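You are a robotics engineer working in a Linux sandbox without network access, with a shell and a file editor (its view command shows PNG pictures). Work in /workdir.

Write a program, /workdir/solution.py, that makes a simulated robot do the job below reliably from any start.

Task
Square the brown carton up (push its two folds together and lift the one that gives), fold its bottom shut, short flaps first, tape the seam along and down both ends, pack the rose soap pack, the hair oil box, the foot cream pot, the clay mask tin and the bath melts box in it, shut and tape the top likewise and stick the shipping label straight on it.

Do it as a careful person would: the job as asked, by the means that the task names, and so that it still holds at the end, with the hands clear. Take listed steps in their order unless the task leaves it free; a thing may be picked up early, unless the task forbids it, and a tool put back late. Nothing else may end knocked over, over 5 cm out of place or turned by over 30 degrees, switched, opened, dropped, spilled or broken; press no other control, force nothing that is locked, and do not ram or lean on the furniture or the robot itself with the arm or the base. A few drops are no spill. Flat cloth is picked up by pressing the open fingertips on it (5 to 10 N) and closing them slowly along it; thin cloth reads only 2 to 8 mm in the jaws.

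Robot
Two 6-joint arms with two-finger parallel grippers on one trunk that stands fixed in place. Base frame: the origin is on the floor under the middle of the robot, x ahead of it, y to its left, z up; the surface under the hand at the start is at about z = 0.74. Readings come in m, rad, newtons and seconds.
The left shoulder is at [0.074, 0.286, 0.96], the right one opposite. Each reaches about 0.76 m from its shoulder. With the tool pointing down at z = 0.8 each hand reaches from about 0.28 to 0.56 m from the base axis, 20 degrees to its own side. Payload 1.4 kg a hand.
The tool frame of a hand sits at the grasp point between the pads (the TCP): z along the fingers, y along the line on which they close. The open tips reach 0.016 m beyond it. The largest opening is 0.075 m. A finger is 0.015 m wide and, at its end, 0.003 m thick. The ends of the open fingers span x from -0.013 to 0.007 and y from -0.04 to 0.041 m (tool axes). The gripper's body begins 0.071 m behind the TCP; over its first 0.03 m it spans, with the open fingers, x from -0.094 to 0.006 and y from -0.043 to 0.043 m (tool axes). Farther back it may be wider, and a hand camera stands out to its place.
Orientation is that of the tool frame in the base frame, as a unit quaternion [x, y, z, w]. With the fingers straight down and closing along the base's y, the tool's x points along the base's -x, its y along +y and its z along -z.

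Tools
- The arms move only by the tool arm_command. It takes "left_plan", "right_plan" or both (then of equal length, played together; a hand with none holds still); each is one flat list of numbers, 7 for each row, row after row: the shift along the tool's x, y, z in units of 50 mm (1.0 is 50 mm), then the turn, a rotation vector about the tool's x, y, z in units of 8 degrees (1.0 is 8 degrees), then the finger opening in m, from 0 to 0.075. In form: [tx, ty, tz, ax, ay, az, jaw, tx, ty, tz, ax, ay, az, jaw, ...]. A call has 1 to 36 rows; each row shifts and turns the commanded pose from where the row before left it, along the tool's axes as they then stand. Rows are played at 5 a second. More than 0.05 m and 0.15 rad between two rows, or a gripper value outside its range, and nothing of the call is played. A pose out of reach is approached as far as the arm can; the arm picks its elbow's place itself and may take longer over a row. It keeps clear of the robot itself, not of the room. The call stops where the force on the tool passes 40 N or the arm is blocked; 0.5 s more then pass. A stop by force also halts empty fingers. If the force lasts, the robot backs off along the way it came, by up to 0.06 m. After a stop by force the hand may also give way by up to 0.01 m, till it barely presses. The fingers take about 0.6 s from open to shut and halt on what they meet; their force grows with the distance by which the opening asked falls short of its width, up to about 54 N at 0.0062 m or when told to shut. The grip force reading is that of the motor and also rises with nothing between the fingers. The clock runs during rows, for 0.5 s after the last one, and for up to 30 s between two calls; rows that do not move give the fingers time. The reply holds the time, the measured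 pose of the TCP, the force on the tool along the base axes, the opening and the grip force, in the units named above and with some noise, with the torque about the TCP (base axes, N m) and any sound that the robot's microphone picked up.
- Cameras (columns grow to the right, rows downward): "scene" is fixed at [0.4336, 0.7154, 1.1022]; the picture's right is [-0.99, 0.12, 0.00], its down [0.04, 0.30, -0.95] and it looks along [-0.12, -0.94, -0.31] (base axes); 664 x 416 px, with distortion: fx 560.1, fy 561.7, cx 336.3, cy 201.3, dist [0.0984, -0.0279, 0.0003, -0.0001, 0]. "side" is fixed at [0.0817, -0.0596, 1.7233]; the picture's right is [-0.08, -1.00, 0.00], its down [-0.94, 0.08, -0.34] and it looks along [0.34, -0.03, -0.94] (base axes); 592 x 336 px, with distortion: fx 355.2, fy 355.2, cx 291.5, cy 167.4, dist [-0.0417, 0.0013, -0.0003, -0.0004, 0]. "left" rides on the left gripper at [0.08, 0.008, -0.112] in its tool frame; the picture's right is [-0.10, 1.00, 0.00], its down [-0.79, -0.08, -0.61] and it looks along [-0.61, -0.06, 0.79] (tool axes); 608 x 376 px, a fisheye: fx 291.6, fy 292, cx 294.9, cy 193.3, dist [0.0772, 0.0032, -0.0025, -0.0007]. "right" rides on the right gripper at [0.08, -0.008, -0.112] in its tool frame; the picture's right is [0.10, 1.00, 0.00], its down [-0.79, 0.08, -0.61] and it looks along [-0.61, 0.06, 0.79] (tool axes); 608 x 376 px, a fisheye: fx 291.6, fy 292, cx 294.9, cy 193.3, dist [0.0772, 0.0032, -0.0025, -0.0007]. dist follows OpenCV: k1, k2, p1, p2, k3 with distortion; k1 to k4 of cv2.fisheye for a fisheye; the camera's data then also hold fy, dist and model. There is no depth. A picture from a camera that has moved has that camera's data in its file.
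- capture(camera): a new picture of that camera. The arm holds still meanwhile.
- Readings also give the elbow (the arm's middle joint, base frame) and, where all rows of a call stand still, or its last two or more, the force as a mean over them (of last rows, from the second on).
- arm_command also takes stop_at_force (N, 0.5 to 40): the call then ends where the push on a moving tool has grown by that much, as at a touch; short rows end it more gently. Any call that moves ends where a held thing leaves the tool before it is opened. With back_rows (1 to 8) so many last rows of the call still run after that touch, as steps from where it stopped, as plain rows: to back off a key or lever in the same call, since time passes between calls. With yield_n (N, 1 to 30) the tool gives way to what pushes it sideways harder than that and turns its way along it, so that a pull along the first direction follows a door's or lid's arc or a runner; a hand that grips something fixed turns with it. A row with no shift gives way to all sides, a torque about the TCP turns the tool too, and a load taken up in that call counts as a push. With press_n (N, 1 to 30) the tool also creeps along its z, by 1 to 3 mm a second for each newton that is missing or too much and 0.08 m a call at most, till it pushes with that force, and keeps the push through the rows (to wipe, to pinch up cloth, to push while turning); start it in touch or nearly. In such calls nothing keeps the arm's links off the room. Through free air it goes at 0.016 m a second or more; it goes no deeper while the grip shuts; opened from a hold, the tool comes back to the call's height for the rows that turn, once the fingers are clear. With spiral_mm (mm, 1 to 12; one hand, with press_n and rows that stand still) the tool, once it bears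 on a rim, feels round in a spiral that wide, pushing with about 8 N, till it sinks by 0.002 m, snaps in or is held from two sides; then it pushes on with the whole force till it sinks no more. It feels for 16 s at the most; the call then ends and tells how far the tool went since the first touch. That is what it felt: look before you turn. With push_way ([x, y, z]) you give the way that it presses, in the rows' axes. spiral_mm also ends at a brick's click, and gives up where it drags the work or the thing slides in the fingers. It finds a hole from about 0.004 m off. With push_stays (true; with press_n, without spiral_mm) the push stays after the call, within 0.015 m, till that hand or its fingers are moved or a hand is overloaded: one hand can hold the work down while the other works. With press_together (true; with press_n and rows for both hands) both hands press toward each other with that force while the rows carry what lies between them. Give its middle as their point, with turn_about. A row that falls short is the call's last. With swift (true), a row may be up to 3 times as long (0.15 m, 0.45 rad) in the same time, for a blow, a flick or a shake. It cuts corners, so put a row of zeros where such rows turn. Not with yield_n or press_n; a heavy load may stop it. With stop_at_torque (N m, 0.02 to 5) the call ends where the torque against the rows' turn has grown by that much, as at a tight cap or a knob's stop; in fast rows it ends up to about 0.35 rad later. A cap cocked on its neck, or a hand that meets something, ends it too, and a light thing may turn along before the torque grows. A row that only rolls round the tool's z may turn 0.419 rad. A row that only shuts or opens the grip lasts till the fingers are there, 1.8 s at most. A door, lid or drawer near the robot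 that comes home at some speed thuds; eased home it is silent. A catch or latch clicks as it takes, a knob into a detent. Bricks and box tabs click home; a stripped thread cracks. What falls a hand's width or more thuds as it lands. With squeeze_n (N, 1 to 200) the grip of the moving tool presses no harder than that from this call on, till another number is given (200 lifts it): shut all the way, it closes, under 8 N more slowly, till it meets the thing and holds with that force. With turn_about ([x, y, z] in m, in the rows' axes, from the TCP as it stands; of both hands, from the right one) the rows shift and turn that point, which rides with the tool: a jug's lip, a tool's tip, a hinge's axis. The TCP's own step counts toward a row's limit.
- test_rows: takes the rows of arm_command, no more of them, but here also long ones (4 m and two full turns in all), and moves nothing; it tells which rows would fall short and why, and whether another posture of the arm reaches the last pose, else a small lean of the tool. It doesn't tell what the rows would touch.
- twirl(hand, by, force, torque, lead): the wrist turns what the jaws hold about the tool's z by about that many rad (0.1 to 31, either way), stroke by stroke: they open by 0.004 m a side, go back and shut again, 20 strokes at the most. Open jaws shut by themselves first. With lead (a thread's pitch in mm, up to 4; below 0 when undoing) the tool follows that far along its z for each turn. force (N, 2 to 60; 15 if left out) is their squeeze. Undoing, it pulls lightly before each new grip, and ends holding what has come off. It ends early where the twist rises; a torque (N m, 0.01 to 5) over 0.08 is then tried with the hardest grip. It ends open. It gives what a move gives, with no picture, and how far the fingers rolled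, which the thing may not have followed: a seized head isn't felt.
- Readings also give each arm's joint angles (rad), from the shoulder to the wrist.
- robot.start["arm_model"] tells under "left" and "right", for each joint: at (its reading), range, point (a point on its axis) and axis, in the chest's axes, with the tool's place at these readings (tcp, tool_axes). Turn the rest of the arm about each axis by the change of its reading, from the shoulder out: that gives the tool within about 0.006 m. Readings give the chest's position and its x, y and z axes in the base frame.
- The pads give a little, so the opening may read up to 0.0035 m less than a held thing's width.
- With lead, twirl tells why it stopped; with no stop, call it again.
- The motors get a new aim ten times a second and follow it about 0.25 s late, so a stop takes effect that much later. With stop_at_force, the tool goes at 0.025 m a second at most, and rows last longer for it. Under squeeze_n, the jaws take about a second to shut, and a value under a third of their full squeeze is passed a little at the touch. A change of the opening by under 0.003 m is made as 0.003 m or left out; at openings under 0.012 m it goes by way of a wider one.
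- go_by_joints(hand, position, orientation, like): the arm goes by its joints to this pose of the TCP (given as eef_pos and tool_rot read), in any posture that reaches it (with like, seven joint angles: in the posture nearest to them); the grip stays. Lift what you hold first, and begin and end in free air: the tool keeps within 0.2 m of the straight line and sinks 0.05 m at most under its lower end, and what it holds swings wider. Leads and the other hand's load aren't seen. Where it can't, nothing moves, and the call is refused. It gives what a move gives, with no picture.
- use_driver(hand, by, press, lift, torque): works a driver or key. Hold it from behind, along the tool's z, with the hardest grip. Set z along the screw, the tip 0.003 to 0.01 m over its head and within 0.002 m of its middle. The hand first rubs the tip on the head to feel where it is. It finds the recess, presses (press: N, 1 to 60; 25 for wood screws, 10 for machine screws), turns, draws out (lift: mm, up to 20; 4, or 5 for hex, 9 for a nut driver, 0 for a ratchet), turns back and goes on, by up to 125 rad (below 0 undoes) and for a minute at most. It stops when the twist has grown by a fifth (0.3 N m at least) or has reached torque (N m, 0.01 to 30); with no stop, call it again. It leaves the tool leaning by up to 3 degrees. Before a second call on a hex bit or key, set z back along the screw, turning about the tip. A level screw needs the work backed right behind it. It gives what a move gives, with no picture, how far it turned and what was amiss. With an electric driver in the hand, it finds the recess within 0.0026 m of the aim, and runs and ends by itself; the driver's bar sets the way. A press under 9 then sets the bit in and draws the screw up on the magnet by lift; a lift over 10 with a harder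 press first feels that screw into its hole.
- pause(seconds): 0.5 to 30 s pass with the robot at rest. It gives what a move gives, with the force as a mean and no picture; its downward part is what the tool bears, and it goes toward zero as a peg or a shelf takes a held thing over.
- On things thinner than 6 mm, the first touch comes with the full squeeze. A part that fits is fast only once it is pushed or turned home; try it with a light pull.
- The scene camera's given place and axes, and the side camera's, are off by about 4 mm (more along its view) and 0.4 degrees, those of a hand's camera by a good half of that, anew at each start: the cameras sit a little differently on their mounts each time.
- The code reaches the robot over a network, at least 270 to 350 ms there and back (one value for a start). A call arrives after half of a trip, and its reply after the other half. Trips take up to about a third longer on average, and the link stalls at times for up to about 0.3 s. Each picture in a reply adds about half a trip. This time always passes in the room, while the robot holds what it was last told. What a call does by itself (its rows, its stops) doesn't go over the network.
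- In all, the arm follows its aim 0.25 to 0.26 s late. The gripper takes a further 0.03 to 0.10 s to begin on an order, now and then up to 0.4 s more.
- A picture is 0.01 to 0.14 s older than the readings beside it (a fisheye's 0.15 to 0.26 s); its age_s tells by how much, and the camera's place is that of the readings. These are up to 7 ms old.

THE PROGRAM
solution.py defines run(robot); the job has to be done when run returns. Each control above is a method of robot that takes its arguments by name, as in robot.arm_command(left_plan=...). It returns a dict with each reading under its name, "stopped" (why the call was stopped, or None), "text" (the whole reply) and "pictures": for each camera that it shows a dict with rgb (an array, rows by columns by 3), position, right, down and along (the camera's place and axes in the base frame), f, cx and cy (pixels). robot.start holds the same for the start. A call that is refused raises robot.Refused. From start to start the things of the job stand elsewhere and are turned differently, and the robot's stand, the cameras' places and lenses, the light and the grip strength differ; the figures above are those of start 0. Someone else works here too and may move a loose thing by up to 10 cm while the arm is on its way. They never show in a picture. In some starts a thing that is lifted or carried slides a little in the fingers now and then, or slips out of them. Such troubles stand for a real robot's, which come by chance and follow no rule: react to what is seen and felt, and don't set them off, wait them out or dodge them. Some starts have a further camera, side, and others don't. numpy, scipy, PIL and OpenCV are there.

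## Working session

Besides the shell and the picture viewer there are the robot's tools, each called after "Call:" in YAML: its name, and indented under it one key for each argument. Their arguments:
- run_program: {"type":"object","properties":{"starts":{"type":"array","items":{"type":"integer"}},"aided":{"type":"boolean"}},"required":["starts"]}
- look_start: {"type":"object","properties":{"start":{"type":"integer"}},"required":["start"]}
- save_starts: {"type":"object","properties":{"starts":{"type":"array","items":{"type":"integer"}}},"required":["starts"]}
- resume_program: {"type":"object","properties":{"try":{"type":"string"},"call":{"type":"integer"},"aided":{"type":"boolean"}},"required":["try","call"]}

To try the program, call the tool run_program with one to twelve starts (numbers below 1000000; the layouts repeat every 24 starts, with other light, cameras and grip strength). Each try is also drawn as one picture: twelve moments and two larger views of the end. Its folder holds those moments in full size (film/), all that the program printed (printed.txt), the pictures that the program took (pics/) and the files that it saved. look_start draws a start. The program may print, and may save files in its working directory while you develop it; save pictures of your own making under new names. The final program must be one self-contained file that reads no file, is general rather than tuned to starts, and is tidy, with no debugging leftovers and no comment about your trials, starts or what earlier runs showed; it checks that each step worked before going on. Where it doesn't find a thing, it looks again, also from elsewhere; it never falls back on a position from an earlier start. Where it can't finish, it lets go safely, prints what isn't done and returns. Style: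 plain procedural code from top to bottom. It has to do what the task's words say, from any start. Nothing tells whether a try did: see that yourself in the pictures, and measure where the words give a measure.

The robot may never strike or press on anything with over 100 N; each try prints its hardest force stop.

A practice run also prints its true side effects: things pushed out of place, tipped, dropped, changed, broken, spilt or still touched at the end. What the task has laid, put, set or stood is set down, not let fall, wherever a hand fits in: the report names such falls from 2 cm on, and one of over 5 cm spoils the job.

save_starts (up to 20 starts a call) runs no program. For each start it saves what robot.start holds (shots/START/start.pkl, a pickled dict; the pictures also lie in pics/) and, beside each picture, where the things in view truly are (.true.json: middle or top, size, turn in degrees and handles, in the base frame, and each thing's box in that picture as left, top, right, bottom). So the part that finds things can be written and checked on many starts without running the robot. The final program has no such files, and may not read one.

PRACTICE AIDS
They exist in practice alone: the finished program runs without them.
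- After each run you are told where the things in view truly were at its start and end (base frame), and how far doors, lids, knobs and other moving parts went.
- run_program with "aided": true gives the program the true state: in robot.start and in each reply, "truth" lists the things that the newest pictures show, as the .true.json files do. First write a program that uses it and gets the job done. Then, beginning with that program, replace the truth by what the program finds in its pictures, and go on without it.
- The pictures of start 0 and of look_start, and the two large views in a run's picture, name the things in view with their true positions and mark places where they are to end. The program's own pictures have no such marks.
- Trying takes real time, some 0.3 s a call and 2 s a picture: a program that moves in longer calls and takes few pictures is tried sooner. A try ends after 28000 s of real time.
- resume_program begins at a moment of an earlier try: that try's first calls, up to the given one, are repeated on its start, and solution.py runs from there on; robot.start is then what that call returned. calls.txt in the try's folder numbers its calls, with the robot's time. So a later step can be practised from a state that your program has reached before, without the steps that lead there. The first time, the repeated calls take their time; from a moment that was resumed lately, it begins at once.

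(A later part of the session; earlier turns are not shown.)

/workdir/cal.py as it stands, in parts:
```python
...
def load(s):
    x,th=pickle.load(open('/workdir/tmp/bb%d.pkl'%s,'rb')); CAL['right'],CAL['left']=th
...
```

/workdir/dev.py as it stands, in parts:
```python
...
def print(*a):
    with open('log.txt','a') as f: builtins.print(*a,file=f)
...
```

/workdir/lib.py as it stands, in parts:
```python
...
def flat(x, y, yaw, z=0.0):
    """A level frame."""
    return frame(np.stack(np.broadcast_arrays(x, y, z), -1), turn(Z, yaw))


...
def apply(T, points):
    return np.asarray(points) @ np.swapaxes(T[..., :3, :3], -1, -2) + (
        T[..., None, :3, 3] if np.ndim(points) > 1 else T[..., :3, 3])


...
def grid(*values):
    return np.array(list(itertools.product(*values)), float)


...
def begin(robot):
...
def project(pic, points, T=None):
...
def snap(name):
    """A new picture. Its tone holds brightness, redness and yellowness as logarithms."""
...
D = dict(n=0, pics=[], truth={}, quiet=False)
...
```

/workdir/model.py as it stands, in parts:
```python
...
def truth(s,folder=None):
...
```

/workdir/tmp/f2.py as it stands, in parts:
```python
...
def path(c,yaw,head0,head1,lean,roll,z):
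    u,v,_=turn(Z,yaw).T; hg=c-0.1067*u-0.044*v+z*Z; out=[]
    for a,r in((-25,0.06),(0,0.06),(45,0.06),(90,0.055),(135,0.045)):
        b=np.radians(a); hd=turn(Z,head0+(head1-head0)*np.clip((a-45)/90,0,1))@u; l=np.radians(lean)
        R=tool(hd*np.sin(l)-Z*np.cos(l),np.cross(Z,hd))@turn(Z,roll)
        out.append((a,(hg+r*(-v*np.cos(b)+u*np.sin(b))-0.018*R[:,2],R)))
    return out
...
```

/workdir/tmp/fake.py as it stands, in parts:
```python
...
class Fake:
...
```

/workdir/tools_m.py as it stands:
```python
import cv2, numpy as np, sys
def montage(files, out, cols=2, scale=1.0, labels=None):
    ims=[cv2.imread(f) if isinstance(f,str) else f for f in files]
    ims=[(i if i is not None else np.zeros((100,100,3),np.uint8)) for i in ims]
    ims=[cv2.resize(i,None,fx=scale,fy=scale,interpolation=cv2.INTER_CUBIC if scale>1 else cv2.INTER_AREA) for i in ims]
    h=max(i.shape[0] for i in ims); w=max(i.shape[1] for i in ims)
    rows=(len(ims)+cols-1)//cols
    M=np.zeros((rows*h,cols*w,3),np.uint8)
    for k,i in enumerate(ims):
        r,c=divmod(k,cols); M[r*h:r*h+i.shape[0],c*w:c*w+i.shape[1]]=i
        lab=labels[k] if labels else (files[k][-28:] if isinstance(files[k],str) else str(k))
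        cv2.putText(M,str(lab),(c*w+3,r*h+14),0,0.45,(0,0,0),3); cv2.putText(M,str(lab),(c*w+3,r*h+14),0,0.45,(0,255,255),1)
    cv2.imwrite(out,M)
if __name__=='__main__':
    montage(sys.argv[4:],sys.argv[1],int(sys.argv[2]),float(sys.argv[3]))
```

Call:
run_program:
  starts: [0,3,6,17,20,23]
  aided: true

```text
start 0: the program ran to its end; ended at 140 s after 48 calls; force stops 0; side effects: none; picture: runs/045_start0/film.png
truly, at the start (base frame, m): brown carton middle [0.355, -0.184, 0.742], turned -65.0 degrees; rose soap pack middle [0.277, 0.166, 0.754], turned -105.0 degrees; brown carton inside top [0.316, -0.201, 0.818], turned -65.0 degrees; hair oil box middle [0.352, 0.128, 0.757], turned -99.0 degrees; foot cream pot middle [0.267, -0.01, 0.759], turned 115.0 degrees; clay mask tin middle [0.46, -0.009, 0.754], turned 36.0 degrees; bath melts box middle [0.569, -0.179, 0.758], turned -163.0 degrees; shipping label middle [0.459, 0.178, 0.815], turned -87.0 degrees; brown carton left wall middle [0.342, -0.156, 0.748], turned to 2.0 degrees (shut 90.0, open 0.0); brown carton left bottom flap middle [0.267, -0.191, 0.748], turned to 0.0 degrees (shut 90.0, open 0.0); brown carton front bottom flap middle [0.276, -0.22, 0.742], turned to 0.0 degrees (shut 90.0, open 0.0); brown carton left top flap middle [0.417, -0.122, 0.748], turned to 0.0 degrees (shut 90.0, open 0.0); brown carton back wall middle [0.418, -0.32, 0.751], turned to 178.0 degrees (shut 90.0, open 0.0); brown carton front top flap middle [0.433, -0.147, 0.742], turned to 0.0 degrees (shut 90.0, open 0.0); brown carton back bottom flap middle [0.339, -0.356, 0.751], turned to 0.0 degrees (shut 90.0, open 0.0); brown carton back top flap middle [0.496, -0.283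, 0.751], turned to 0.0 degrees (shut 90.0, open 0.0)
truly, at the end (base frame, m): brown carton middle [0.355, -0.184, 0.742], turned -65.0 degrees; rose soap pack middle [0.277, 0.166, 0.754], turned -105.0 degrees; brown carton inside top [0.316, -0.201, 0.818], turned -65.0 degrees; hair oil box middle [0.352, 0.128, 0.757], turned -99.0 degrees; foot cream pot middle [0.267, -0.01, 0.759], turned 115.0 degrees; clay mask tin middle [0.46, -0.009, 0.754], turned 36.0 degrees; bath melts box middle [0.569, -0.179, 0.758], turned -163.0 degrees; shipping label middle [0.459, 0.178, 0.815], turned -87.0 degrees; purple face cloth middle [0.302, 0.384, 0.768], its own corners [[0.325, 0.497, 0.743], [0.361, 0.38, 0.745], [0.268, 0.27, 0.743], [0.366, 0.402, 0.786]], 21% lying open; brown carton back bottom flap middle [0.339, -0.356, 0.751], turned to 0.0 degrees (shut 90.0, open 0.0); teal tape gun middle [0.405, -0.524, 0.769], turned 19.0 degrees; brown carton back wall middle [0.418, -0.32, 0.751], turned to 178.0 degrees (shut 90.0, open 0.0); brown carton front bottom flap middle [0.276, -0.22, 0.742], turned to 0.0 degrees (shut 90.0, open 0.0); brown carton left bottom flap middle [0.267, -0.191, 0.748], turned to 0.0 degrees (shut 90.0, open 0.0); brown carton left wall middle [0.342, -0.156, 0.748], turned to 2.0 degrees (shut 90.0, open 0.0); brown carton back top flap middle [0.496, -0.283, 0.751], turned to 0.0 degrees (shut 90.0, open 0.0)
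truly, parts that move: brown carton left wall turns from 90 (shut) to 0 (open) degrees: 2 at the start, 2 to 2 on the way, 2 at the end; brown carton left bottom flap turns from 90 (shut) to 0 (open) degrees: 0 at the start, 0 to 0 on the way, 0 at the end; brown carton front bottom flap turns from 90 (shut) to 0 (open) degrees: 0 at the start, 0 to 0 on the way, 0 at the end; brown carton left top flap turns from 90 (shut) to 0 (open) degrees: 0 at the start, 0 to 0 on the way, 0 at the end; brown carton back wall turns from 90 (shut) to 0 (open) degrees: 178 at the start, 178 to 178 on the way, 178 at the end; brown carton front top flap turns from 90 (shut) to 0 (open) degrees: 0 at the start, 0 to 0 on the way, 0 at the end; brown carton back bottom flap turns from 90 (shut) to 0 (open) degrees: 0 at the start, 0 to 0 on the way, 0 at the end; brown carton back top flap turns from 90 (shut) to 0 (open) degrees: 0 at the start, 0 to 0 on the way, 0 at the end

start 3: the program ran to its end; ended at 139 s after 48 calls; force stops 0; side effects: none; picture: runs/045_start3/film.png
truly, at the start (base frame, m): brown carton middle [0.375, -0.105, 0.742], turned -90.0 degrees; rose soap pack middle [0.257, 0.204, 0.754], turned 66.0 degrees; brown carton inside top [0.333, -0.105, 0.818], turned -90.0 degrees; hair oil box middle [0.394, 0.24, 0.757], turned -119.0 degrees; foot cream pot middle [0.347, 0.14, 0.759], turned 87.0 degrees; clay mask tin middle [0.451, 0.057, 0.754], turned 37.0 degrees; bath melts box middle [0.544, 0.042, 0.758], turned -46.0 degrees; shipping label middle [0.522, 0.182, 0.815], turned -78.0 degrees; purple face cloth middle [0.302, 0.435, 0.768], its own corners [[0.325, 0.547, 0.743], [0.36, 0.43, 0.745], [0.268,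 0.32, 0.743], [0.366, 0.452, 0.786]], 21% lying open; brown carton left bottom flap middle [0.293, -0.075, 0.748], turned to 0.0 degrees (shut 90.0, open 0.0); brown carton front bottom flap middle [0.289, -0.105, 0.742], turned to 0.0 degrees (shut 90.0, open 0.0); brown carton left wall middle [0.375, -0.075, 0.748], turned to 2.0 degrees (shut 90.0, open 0.0); brown carton back bottom flap middle [0.289, -0.255, 0.751], turned to 0.0 degrees (shut 90.0, open 0.0); brown carton left top flap middle [0.457, -0.075, 0.748], turned to 0.0 degrees (shut 90.0, open 0.0); brown carton back wall middle [0.375, -0.255, 0.751], turned to 178.0 degrees (shut 90.0, open 0.0); brown carton front top flap middle [0.461, -0.105, 0.742], turned to 0.0 degrees (shut 90.0, open 0.0)
truly, at the end (base frame, m): brown carton middle [0.375, -0.105, 0.742], turned -90.0 degrees; rose soap pack middle [0.257, 0.204, 0.754], turned 66.0 degrees; brown carton inside top [0.333, -0.105, 0.818], turned -90.0 degrees; hair oil box middle [0.394, 0.24, 0.757], turned -119.0 degrees; foot cream pot middle [0.347, 0.14, 0.759], turned 87.0 degrees; clay mask tin middle [0.451, 0.057, 0.754], turned 37.0 degrees; bath melts box middle [0.544, 0.042, 0.758], turned -46.0 degrees; shipping label middle [0.522, 0.182, 0.815], turned -78.0 degrees; purple face cloth middle [0.302, 0.435, 0.768], its own corners [[0.325, 0.547, 0.743], [0.36, 0.43, 0.745], [0.268, 0.32, 0.743], [0.366, 0.452, 0.786]], 21% lying open; brown carton right bottom flap middle [0.293, -0.285, 0.744], turned to -0.0 degrees (shut 90.0, open 0.0); teal tape gun middle [0.408, -0.442, 0.769], turned 15.0 degrees; brown carton back bottom flap middle [0.289, -0.255, 0.751], turned to 0.0 degrees (shut 90.0, open 0.0); brown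 carton back wall middle [0.375, -0.255, 0.751], turned to 178.0 degrees (shut 90.0, open 0.0); sponge middle [0.28, -0.75, 0.856]; brown carton back top flap middle [0.461, -0.255, 0.751], turned to 0.0 degrees (shut 90.0, open 0.0); blue sleep shorts middle [0.557, 0.406, 0.772], its own corners (two of the hem, then the upper outer ends) [[0.605, 0.366, 0.741], [0.585, 0.476, 0.741], [0.608, 0.493, 0.766], [0.648, 0.363, 0.745]], the middle of its top edge [0.565, 0.491, 0.785], 19% lying open
truly, parts that move: brown carton left bottom flap turns from 90 (shut) to 0 (open) degrees: 0 at the start, 0 to 0 on the way, 0 at the end; brown carton front bottom flap turns from 90 (shut) to 0 (open) degrees: 0 at the start, 0 to 0 on the way, 0 at the end; brown carton left wall turns from 90 (shut) to 0 (open) degrees: 2 at the start, 2 to 2 on the way, 2 at the end; brown carton back bottom flap turns from 90 (shut) to 0 (open) degrees: 0 at the start, 0 to 0 on the way, 0 at the end; brown carton left top flap turns from 90 (shut) to 0 (open) degrees: 0 at the start, 0 to 0 on the way, 0 at the end; brown carton back wall turns from 90 (shut) to 0 (open) degrees: 178 at the start, 178 to 178 on the way, 178 at the end; brown carton front top flap turns from 90 (shut) to 0 (open) degrees: 0 at the start, 0 to 0 on the way, 0 at the end; brown carton back top flap turns from 90 (shut) to 0 (open) degrees: 0 at the start, 0 to 0 on the way, 0 at the end

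start 6: the program ran to its end; ended at 137 s after 48 calls; force stops 0; side effects: none; picture: runs/045_start6/film.png
truly, at the start (base frame, m): brown carton middle [0.525, -0.155, 0.742], turned -90.0 degrees; rose soap pack middle [0.443, 0.167, 0.754], turned 77.0 degrees; brown carton inside top [0.483, -0.155, 0.818], turned -90.0 degrees; hair oil box middle [0.535, 0.183, 0.757], turned 78.0 degrees; foot cream pot middle [0.4, -0.02, 0.759], turned -7.0 degrees; clay mask tin middle [0.543, 0.063, 0.754], turned 20.0 degrees; bath melts box middle [0.421, 0.079, 0.758], turned 4.0 degrees; shipping label middle [0.64, 0.115, 0.815], turned -90.0 degrees; purple face cloth middle [0.452, 0.385, 0.768], its own corners [[0.475, 0.497, 0.743], [0.511, 0.38, 0.745], [0.418, 0.271, 0.743], [0.516, 0.402, 0.786]], 21% lying open; brown carton left bottom flap middle [0.443, -0.125, 0.748], turned to 0.0 degrees (shut 90.0, open 0.0); brown carton front bottom flap middle [0.439, -0.155, 0.742], turned to 0.0 degrees (shut 90.0, open 0.0); brown carton back bottom flap middle [0.439, -0.305, 0.751], turned to 0.0 degrees (shut 90.0, open 0.0); brown carton left wall middle [0.525, -0.125, 0.748], turned to 2.0 degrees (shut 90.0, open 0.0); brown carton right bottom flap middle [0.443, -0.335, 0.744], turned to -0.0 degrees (shut 90.0, open 0.0); brown carton back wall middle [0.525, -0.305, 0.751], turned to 178.0 degrees (shut 90.0, open 0.0); brown carton left top flap middle [0.607, -0.125, 0.748], turned to 0.0 degrees (shut 90.0, open 0.0)
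truly, at the end (base frame, m): rose soap pack middle [0.443, 0.167, 0.754], turned 77.0 degrees; brown carton inside top [0.483, -0.155, 0.818], turned -90.0 degrees; hair oil box middle [0.535, 0.183, 0.757], turned 78.0 degrees; foot cream pot middle [0.4, -0.02, 0.759], turned -7.0 degrees; clay mask tin middle [0.543, 0.063, 0.754], turned 20.0 degrees; bath melts box middle [0.421, 0.079, 0.758], turned 4.0 degrees; shipping label middle [0.64, 0.115, 0.815], turned -90.0 degrees; purple face cloth middle [0.452, 0.385, 0.768], its own corners [[0.475, 0.497, 0.743], [0.511, 0.38, 0.745], [0.418, 0.271, 0.743], [0.516, 0.402, 0.786]], 21% lying open; brown carton right bottom flap middle [0.443, -0.335, 0.744], turned to -0.0 degrees (shut 90.0, open 0.0); brown carton back bottom flap middle [0.439, -0.305, 0.751], turned to 0.0 degrees (shut 90.0, open 0.0); brown carton right wall middle [0.525, -0.335, 0.744], turned to 2.0 degrees (shut 90.0, open 0.0); brown carton back wall middle [0.525, -0.305, 0.751], turned to 178.0 degrees (shut 90.0, open 0.0); soap dish middle [0.1, -0.8, 0.852], turned -180.0 degrees; teal tape gun middle [0.559, -0.526, 0.769], turned 10.0 degrees; brown carton front bottom flap middle [0.439, -0.155, 0.742], turned to 0.0 degrees (shut 90.0, open 0.0)
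truly, parts that move: brown carton left bottom flap turns from 90 (shut) to 0 (open) degrees: 0 at the start, 0 to 0 on the way, 0 at the end; brown carton front bottom flap turns from 90 (shut) to 0 (open) degrees: 0 at the start, 0 to 0 on the way, 0 at the end; brown carton back bottom flap turns from 90 (shut) to 0 (open) degrees: 0 at the start, 0 to 0 on the way, 0 at the end; brown carton left wall turns from 90 (shut) to 0 (open) degrees: 2 at the start, 2 to 2 on the way, 2 at the end; brown carton right bottom flap turns from 90 (shut) to 0 (open) degrees: -0 at the start, -0 to -0 on the way, -0 at the end; brown carton back wall turns from 90 (shut) to 0 (open) degrees: 178 at the start, 178 to 178 on the way, 178 at the end; brown carton left top flap turns from 90 (shut) to 0 (open) degrees: 0 at the start, 0 to 0 on the way, 0 at the end; brown carton right wall turns from 90 (shut) to 0 (open) degrees: 2 at the start, 2 to 2 on the way, 2 at the end

start 17: the program ran to its end; ended at 141 s after 48 calls; force stops 0; side effects: none; picture: runs/045_start17/film.png
truly, at the start (base frame, m): brown carton middle [0.311, -0.263, 0.742], turned -98.0 degrees; rose soap pack middle [0.304, -0.029, 0.754], turned -73.0 degrees; brown carton inside top [0.27, -0.257, 0.818], turned -98.0 degrees; hair oil box middle [0.368, 0.089, 0.757], turned -26.0 degrees; foot cream pot middle [0.221, 0.026, 0.759], turned 176.0 degrees; clay mask tin middle [0.366, -0.117, 0.754], turned -179.0 degrees; bath melts box middle [0.497, -0.186, 0.758], turned -1.0 degrees; shipping label middle [0.459, -0.049, 0.815], turned -106.0 degrees; brown carton left wall middle [0.316, -0.234, 0.748], turned to 2.0 degrees (shut 90.0, open 0.0); brown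 carton back wall middle [0.289, -0.412, 0.751], turned to 178.0 degrees (shut 90.0, open 0.0); brown carton front top flap middle [0.397, -0.276, 0.742], turned to 0.0 degrees (shut 90.0, open 0.0); brown carton left top flap middle [0.397, -0.246, 0.748], turned to 0.0 degrees (shut 90.0, open 0.0); brown carton back top flap middle [0.375, -0.424, 0.751], turned to 0.0 degrees (shut 90.0, open 0.0); brown carton front bottom flap middle [0.226, -0.251, 0.742], turned to 0.0 degrees (shut 90.0, open 0.0); brown carton left bottom flap middle [0.234, -0.222, 0.748], turned to 0.0 degrees (shut 90.0, open 0.0); brown carton back bottom flap middle [0.204, -0.399, 0.751], turned to 0.0 degrees (shut 90.0, open 0.0)
truly, at the end (base frame, m): brown carton middle [0.311, -0.263, 0.742], turned -98.0 degrees; rose soap pack middle [0.304, -0.029, 0.754], turned -73.0 degrees; brown carton inside top [0.27, -0.257, 0.818], turned -98.0 degrees; hair oil box middle [0.368, 0.089, 0.757], turned -26.0 degrees; foot cream pot middle [0.221, 0.026, 0.759], turned 176.0 degrees; clay mask tin middle [0.366, -0.117, 0.754], turned -179.0 degrees; bath melts box middle [0.497, -0.186, 0.758], turned -1.0 degrees; shipping label middle [0.459, -0.049, 0.815], turned -106.0 degrees; brown carton back bottom flap middle [0.204, -0.399, 0.751], turned to 0.0 degrees (shut 90.0, open 0.0); brown carton back wall middle [0.289, -0.412, 0.751], turned to 178.0 degrees (shut 90.0, open 0.0); purple face cloth middle [0.252, 0.284, 0.768], its own corners [[0.275, 0.397, 0.743], [0.311, 0.28, 0.745], [0.218, 0.17, 0.743], [0.316, 0.302, 0.786]], 21% lying open; brown carton back top flap middle [0.375, -0.424, 0.751], turned to 0.0 degrees (shut 90.0, open 0.0); brown carton front bottom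 flap middle [0.226, -0.251, 0.742], turned to 0.0 degrees (shut 90.0, open 0.0); brown carton left bottom flap middle [0.234, -0.222, 0.748], turned to 0.0 degrees (shut 90.0, open 0.0); brown carton left wall middle [0.316, -0.234, 0.748], turned to 2.0 degrees (shut 90.0, open 0.0); brown carton front top flap middle [0.397, -0.276, 0.742], turned to 0.0 degrees (shut 90.0, open 0.0)
truly, parts that move: brown carton left wall turns from 90 (shut) to 0 (open) degrees: 2 at the start, 2 to 2 on the way, 2 at the end; brown carton back wall turns from 90 (shut) to 0 (open) degrees: 178 at the start, 178 to 178 on the way, 178 at the end; brown carton front top flap turns from 90 (shut) to 0 (open) degrees: 0 at the start, 0 to 0 on the way, 0 at the end; brown carton left top flap turns from 90 (shut) to 0 (open) degrees: 0 at the start, 0 to 0 on the way, 0 at the end; brown carton back top flap turns from 90 (shut) to 0 (open) degrees: 0 at the start, 0 to 0 on the way, 0 at the end; brown carton front bottom flap turns from 90 (shut) to 0 (open) degrees: 0 at the start, 0 to 0 on the way, 0 at the end; brown carton left bottom flap turns from 90 (shut) to 0 (open) degrees: 0 at the start, 0 to 0 on the way, 0 at the end; brown carton back bottom flap turns from 90 (shut) to 0 (open) degrees: 0 at the start, 0 to 0 on the way, 0 at the end

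start 20: the program ran to its end; ended at 141 s after 48 calls; force stops 0; side effects: none; picture: runs/045_start20/film.png
truly, at the start (base frame, m): brown carton middle [0.464, -0.145, 0.742], turned -70.0 degrees; rose soap pack middle [0.452, 0.07, 0.754], turned -65.0 degrees; brown carton inside top [0.424, -0.159, 0.818], turned -70.0 degrees; hair oil box middle [0.439, 0.172, 0.757], turned 12.0 degrees; foot cream pot middle [0.335, 0.149, 0.759], turned -119.0 degrees; clay mask tin middle [0.413, 0.253, 0.754], turned -99.0 degrees; bath melts box middle [0.601, 0.05, 0.758], turned 72.0 degrees; shipping label middle [0.571, 0.207, 0.815], turned -88.0 degrees; brown carton left bottom flap middle [0.376, -0.145, 0.748], turned to 0.0 degrees (shut 90.0, open 0.0); brown carton front bottom flap middle [0.383, -0.174, 0.742], turned to 0.0 degrees (shut 90.0, open 0.0); brown carton left wall middle [0.454, -0.116, 0.748], turned to 2.0 degrees (shut 90.0, open 0.0); label feeder middle [0.597, 0.208, 0.777], turned -88.0 degrees; purple face cloth middle [0.402, 0.435, 0.768], its own corners [[0.425, 0.547, 0.743], [0.46, 0.43, 0.745], [0.368, 0.321, 0.743], [0.466, 0.452, 0.786]], 21% lying open; brown carton back bottom flap middle [0.434, -0.315, 0.751], turned to 0.0 degrees (shut 90.0, open 0.0); brown carton left top flap middle [0.531, -0.088, 0.748], turned to 0.0 degrees (shut 90.0, open 0.0); brown carton front top flap middle [0.545, -0.115, 0.742], turned to 0.0 degrees (shut 90.0, open 0.0)
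truly, at the end (base frame, m): brown carton middle [0.464, -0.145, 0.742], turned -70.0 degrees; rose soap pack middle [0.452, 0.07, 0.754], turned -65.0 degrees; brown carton inside top [0.424, -0.159, 0.818], turned -70.0 degrees; hair oil box middle [0.439, 0.172, 0.757], turned 12.0 degrees; foot cream pot middle [0.335, 0.149, 0.759], turned -119.0 degrees; clay mask tin middle [0.413, 0.253, 0.754], turned -99.0 degrees; bath melts box middle [0.601, 0.05, 0.758], turned 72.0 degrees; shipping label middle [0.571, 0.207, 0.815], turned -88.0 degrees; purple face cloth middle [0.402, 0.435, 0.768], its own corners [[0.425, 0.547, 0.743], [0.46, 0.43, 0.745], [0.368, 0.321, 0.743], [0.466, 0.452, 0.786]], 21% lying open; brown carton back bottom flap middle [0.434, -0.315, 0.751], turned to 0.0 degrees (shut 90.0, open 0.0); brown carton right bottom flap middle [0.448, -0.342, 0.744], turned to -0.0 degrees (shut 90.0, open 0.0); teal tape gun middle [0.495, -0.475, 0.769], turned 0.0 degrees; sponge middle [0.38, -0.75, 0.856]; brown carton front bottom flap middle [0.383, -0.174, 0.742], turned to 0.0 degrees (shut 90.0, open 0.0); brown carton back wall middle [0.515, -0.286, 0.751], turned to 178.0 degrees (shut 90.0, open 0.0); soap dish middle [0.05, -0.75, 0.852], turned -180.0 degrees
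truly, parts that move: brown carton left bottom flap turns from 90 (shut) to 0 (open) degrees: 0 at the start, 0 to 0 on the way, 0 at the end; brown carton front bottom flap turns from 90 (shut) to 0 (open) degrees: 0 at the start, 0 to 0 on the way, 0 at the end; brown carton left wall turns from 90 (shut) to 0 (open) degrees: 2 at the start, 2 to 2 on the way, 2 at the end; brown carton back bottom flap turns from 90 (shut) to 0 (open) degrees: 0 at the start, 0 to 0 on the way, 0 at the end; brown carton left top flap turns from 90 (shut) to 0 (open) degrees: 0 at the start, 0 to 0 on the way, 0 at the end; brown carton front top flap turns from 90 (shut) to 0 (open) degrees: 0 at the start, 0 to 0 on the way, 0 at the end; brown carton back wall turns from 90 (shut) to 0 (open) degrees: 178 at the start, 178 to 178 on the way, 178 at the end; brown carton right bottom flap turns from 90 (shut) to 0 (open) degrees: -0 at the start, -0 to -0 on the way, -0 at the end

start 23: the program ran to its end; ended at 135 s after 48 calls; force stops 0; side effects: none; picture: runs/045_start23/film.png
truly, at the start (base frame, m): brown carton middle [0.521, -0.244, 0.742], turned -106.0 degrees; rose soap pack middle [0.392, 0.014, 0.754], turned 162.0 degrees; brown carton inside top [0.48, -0.232, 0.818], turned -106.0 degrees; hair oil box middle [0.516, 0.074, 0.757], turned -126.0 degrees; foot cream pot middle [0.369, -0.108, 0.759], turned -56.0 degrees; clay mask tin middle [0.513, -0.049, 0.754], turned 157.0 degrees; bath melts box middle [0.65, -0.112, 0.758], turned -78.0 degrees; shipping label middle [0.621, 0.032, 0.815], turned -81.0 degrees; purple face cloth middle [0.402, 0.284, 0.768], its own corners [[0.425, 0.397, 0.743], [0.461, 0.28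, 0.745], [0.368, 0.17, 0.743], [0.466, 0.302, 0.786]], 21% lying open; brown carton back bottom flap middle [0.396, -0.364, 0.751], turned to 0.0 degrees (shut 90.0, open 0.0); brown carton right bottom flap middle [0.391, -0.394, 0.744], turned to -0.0 degrees (shut 90.0, open 0.0); brown carton front bottom flap middle [0.438, -0.22, 0.742], turned to 0.0 degrees (shut 90.0, open 0.0); brown carton left bottom flap middle [0.45, -0.192, 0.748], turned to 0.0 degrees (shut 90.0, open 0.0); brown carton back wall middle [0.479, -0.388, 0.751], turned to 178.0 degrees (shut 90.0, open 0.0); brown carton right wall middle [0.471, -0.417, 0.744], turned to 2.0 degrees (shut 90.0, open 0.0); brown carton left wall middle [0.529, -0.215, 0.748], turned to 2.0 degrees (shut 90.0, open 0.0)
truly, at the end (base frame, m): rose soap pack middle [0.392, 0.014, 0.754], turned 162.0 degrees; brown carton inside top [0.48, -0.232, 0.818], turned -106.0 degrees; hair oil box middle [0.516, 0.074, 0.757], turned -126.0 degrees; foot cream pot middle [0.369, -0.108, 0.759], turned -56.0 degrees; clay mask tin middle [0.513, -0.049, 0.754], turned 157.0 degrees; bath melts box middle [0.65, -0.112, 0.758], turned -78.0 degrees; shipping label middle [0.621, 0.032, 0.815], turned -81.0 degrees; brown carton back bottom flap middle [0.396, -0.364, 0.751], turned to 0.0 degrees (shut 90.0, open 0.0); brown carton right bottom flap middle [0.391, -0.394, 0.744], turned to -0.0 degrees (shut 90.0, open 0.0); purple face cloth middle [0.402, 0.284, 0.768], its own corners [[0.425, 0.397, 0.743], [0.461, 0.28, 0.745], [0.368, 0.17, 0.743], [0.466, 0.302, 0.786]], 21% lying open; brown carton right wall middle [0.471, -0.417, 0.744], turned to 2.0 degrees (shut 90.0, open 0.0); brown carton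 back wall middle [0.479, -0.388, 0.751], turned to 178.0 degrees (shut 90.0, open 0.0); brown carton front bottom flap middle [0.438, -0.22, 0.742], turned to 0.0 degrees (shut 90.0, open 0.0); brown carton left bottom flap middle [0.45, -0.192, 0.748], turned to 0.0 degrees (shut 90.0, open 0.0); brown carton right top flap middle [0.55, -0.44, 0.744], turned to -0.0 degrees (shut 90.0, open 0.0); brown carton back top flap middle [0.562, -0.412, 0.751], turned to 0.0 degrees (shut 90.0, open 0.0)
truly, parts that move: brown carton back bottom flap turns from 90 (shut) to 0 (open) degrees: 0 at the start, 0 to 0 on the way, 0 at the end; brown carton right bottom flap turns from 90 (shut) to 0 (open) degrees: -0 at the start, -0 to -0 on the way, -0 at the end; brown carton front bottom flap turns from 90 (shut) to 0 (open) degrees: 0 at the start, 0 to 0 on the way, 0 at the end; brown carton left bottom flap turns from 90 (shut) to 0 (open) degrees: 0 at the start, 0 to 0 on the way, 0 at the end; brown carton back wall turns from 90 (shut) to 0 (open) degrees: 178 at the start, 178 to 178 on the way, 178 at the end; brown carton right wall turns from 90 (shut) to 0 (open) degrees: 2 at the start, 2 to 2 on the way, 2 at the end; brown carton left wall turns from 90 (shut) to 0 (open) degrees: 2 at the start, 2 to 2 on the way, 2 at the end; brown carton right top flap turns from 90 (shut) to 0 (open) degrees: -0 at the start, -0 to -0 on the way, -0 at the end
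```

```bash
cd /workdir; ls runs | tail -7; for d in $(ls -d runs/* | tail -6); do grep -v travel $d/log.txt; done
```

```text
044_start3
045_start0
045_start17
045_start20
045_start23
045_start3
045_start6
[48] 116 s t=140 | l 239 418 1030 F 0 0 1 w75.0 | r 244 -418 1027 F 2 -2 2 w75.0
[48] 115 s t=141 | l 241 420 1032 F 0 0 1 w75.0 | r 241 -420 1028 F 0 0 -3 w75.0
[48] 123 s t=141 | l 243 419 1028 F 0 0 0 w74.9 | r 239 -421 1027 F 0 1 -2 w74.9
[48] 120 s t=135 | l 242 419 1031 F 1 0 0 w75.1 | r 242 -420 1029 F 1 0 0 w75.1
[48] 120 s t=139 | l 242 419 1029 F 0 0 1 w75.1 | r 241 -422 1030 F 0 0 -1 w75.1
[48] 117 s t=137 | l 242 420 1032 F -1 0 0 w75.0 | r 241 -422 1027 F 0 0 -2 w75.0
```

```bash
cd /workdir && cat > tmp/col.py <<'E'
import sys; sys.path[:0]=['/workdir','/workdir/tmp']
from lib import *; from fake import Fake; import model,collections
D['quiet']=1; R=collections.defaultdict(list)
def at(pic,P):
    uv=project(pic,P); h,w=pic['free'].shape; ok=(uv[:,0]>0)&(uv[:,0]<w-1)&(uv[:,1]>0)&(uv[:,1]<h-1); uv=np.round(uv[ok]).astype(int); uv=uv[pic['free'][uv[:,1],uv[:,0]]>0]
    return pic['tone'][uv[:,1],uv[:,0]]
for s in range(44):
    begin(Fake(s)); T=model.truth(s); c=T['brown carton']; F=flat(*c['centre'][:2],c['yaw'])
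    for cam in('side','scene'):
        pic=snap(cam); W=at(pic,grid(np.arange(0.36,0.6,0.01),np.arange(-0.5,0.1,0.01),[0.74]))
        w=np.median(W[W[:,1]<np.percentile(W[:,1],40)],0)
        t=at(pic,apply(F,grid(np.arange(-0.3,0.25,0.02),[-0.135,0.14,0.16],[0.74])))
        R['white '+cam].append(w)
        if len(t)>9: R['table '+cam].append(np.median(t,0)-w)
        t=at(pic,apply(F,grid(np.arange(-0.09,0.24,0.02),np.arange(-0.1,0.1,0.02),[0.75])))
        if len(t)>9: R['carton '+cam].append(np.median(t,0)-w)
        for n in['rose soap pack','hair oil box','foot cream pot','clay mask tin','bath melts box','shipping label']:
            if n in T:
                g=T[n]; t=at(pic,apply(flat(*g['centre'][:2],g['yaw'],g['centre'][2]),grid(*[np.linspace(-0.3,0.3,5)]*3)*g['size']))
                if len(t)>60: R[n+' '+cam].append(np.median(t,0)-w)
for k in sorted(R): print('%-22s'%k,len(R[k]),*[np.round(np.percentile(R[k],[5,50,95],axis=0)[:,i],2) for i in range(3)])
E
python3 tmp/col.py; cat > sh2.py <<'E'
import sys,pickle,subprocess,numpy as np,os,glob
from tools_m import montage
a=sys.argv[1:]; d=sorted(glob.glob('runs/%s*'%a[0]))[-1] if a[0]!='-' else sorted(glob.glob('runs/*'))[-1]
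P=pickle.load(open(d+'/pics.pkl','rb'))[0]; cols=int(a[1]); sc=float(a[2])
if len(a)>3:
    k=a[3].split(','); rng=[[int(v) for v in x.split('-')] for x in k if x[0].isdigit()]; nm=[x for x in k if not x[0].isdigit()]
    P=[p for p in P if (not nm or p['name'] in nm) and (not rng or any(r[0]<=p['n']<=r[-1] for r in rng))]
print(len(P))
montage([np.clip(255*(p['rgb'][:,:,::-1]/255.)**0.85,0,255).astype(np.uint8) for p in P],'tmp/a.png',cols,sc,[p['tag'] for p in P])
E
python3 sh2.py 045_start17 5 0.55
```

```text
bath melts box scene   44 [-1.21 -0.61  0.14] [-0.21 -0.18 -0.12] [-0.46 -0.32 -0.19]
bath melts box side    42 [-0.52 -0.07  0.17] [-0.23 -0.21 -0.12] [-0.37 -0.34 -0.18]
carton scene           44 [-0.46 -0.31 -0.08] [0.11 0.13 0.19] [0.1  0.16 0.26]
carton side            44 [-0.56 -0.39 -0.09] [0.11 0.12 0.19] [0.13 0.16 0.25]
clay mask tin scene    42 [-0.9  -0.59 -0.16] [-0.4  -0.32 -0.22] [0.08 0.16 0.26]
clay mask tin side     40 [-0.58 -0.37 -0.03] [-0.42 -0.39 -0.06] [-0.09  0.12  0.21]
foot cream pot scene   43 [-0.24  0.08  0.47] [-0.05 -0.01  0.03] [-0.15 -0.06  0.06]
foot cream pot side    39 [0.06 0.32 0.53] [-0.12 -0.08 -0.  ] [-0.24 -0.19 -0.1 ]
hair oil box scene     43 [-1.17 -0.73  0.2 ] [0.03 0.18 0.24] [0.05 0.26 0.49]
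hair oil box side      37 [-0.44 -0.09  0.13] [0.04 0.09 0.14] [0.3  0.42 0.51]
rose soap pack scene   40 [-0.93 -0.11  0.43] [-0.01  0.15  0.45] [-0.21 -0.15 -0.04]
rose soap pack side    40 [0.06 0.26 0.52] [-0.04  0.05  0.16] [-0.21 -0.17 -0.09]
shipping label scene   38 [0.04 0.3  0.52] [-0.13 -0.07 -0.  ] [-0.24 -0.16 -0.04]
shipping label side    39 [-0.05  0.24  0.45] [-0.11 -0.07  0.  ] [-0.2  -0.15 -0.05]
table scene            44 [-0.32 -0.01  0.32] [-0.    0.01  0.05] [-0.04  0.01  0.09]
table side             44 [-0.27 -0.04  0.11] [-0.    0.01  0.08] [-0.01  0.01  0.09]
white scene            44 [4.85 5.05 5.34] [0.   0.08 0.17] [0.1  0.22 0.3 ]
white side             44 [4.93 5.16 5.44] [-0.    0.08  0.15] [0.1  0.22 0.28]
22
```

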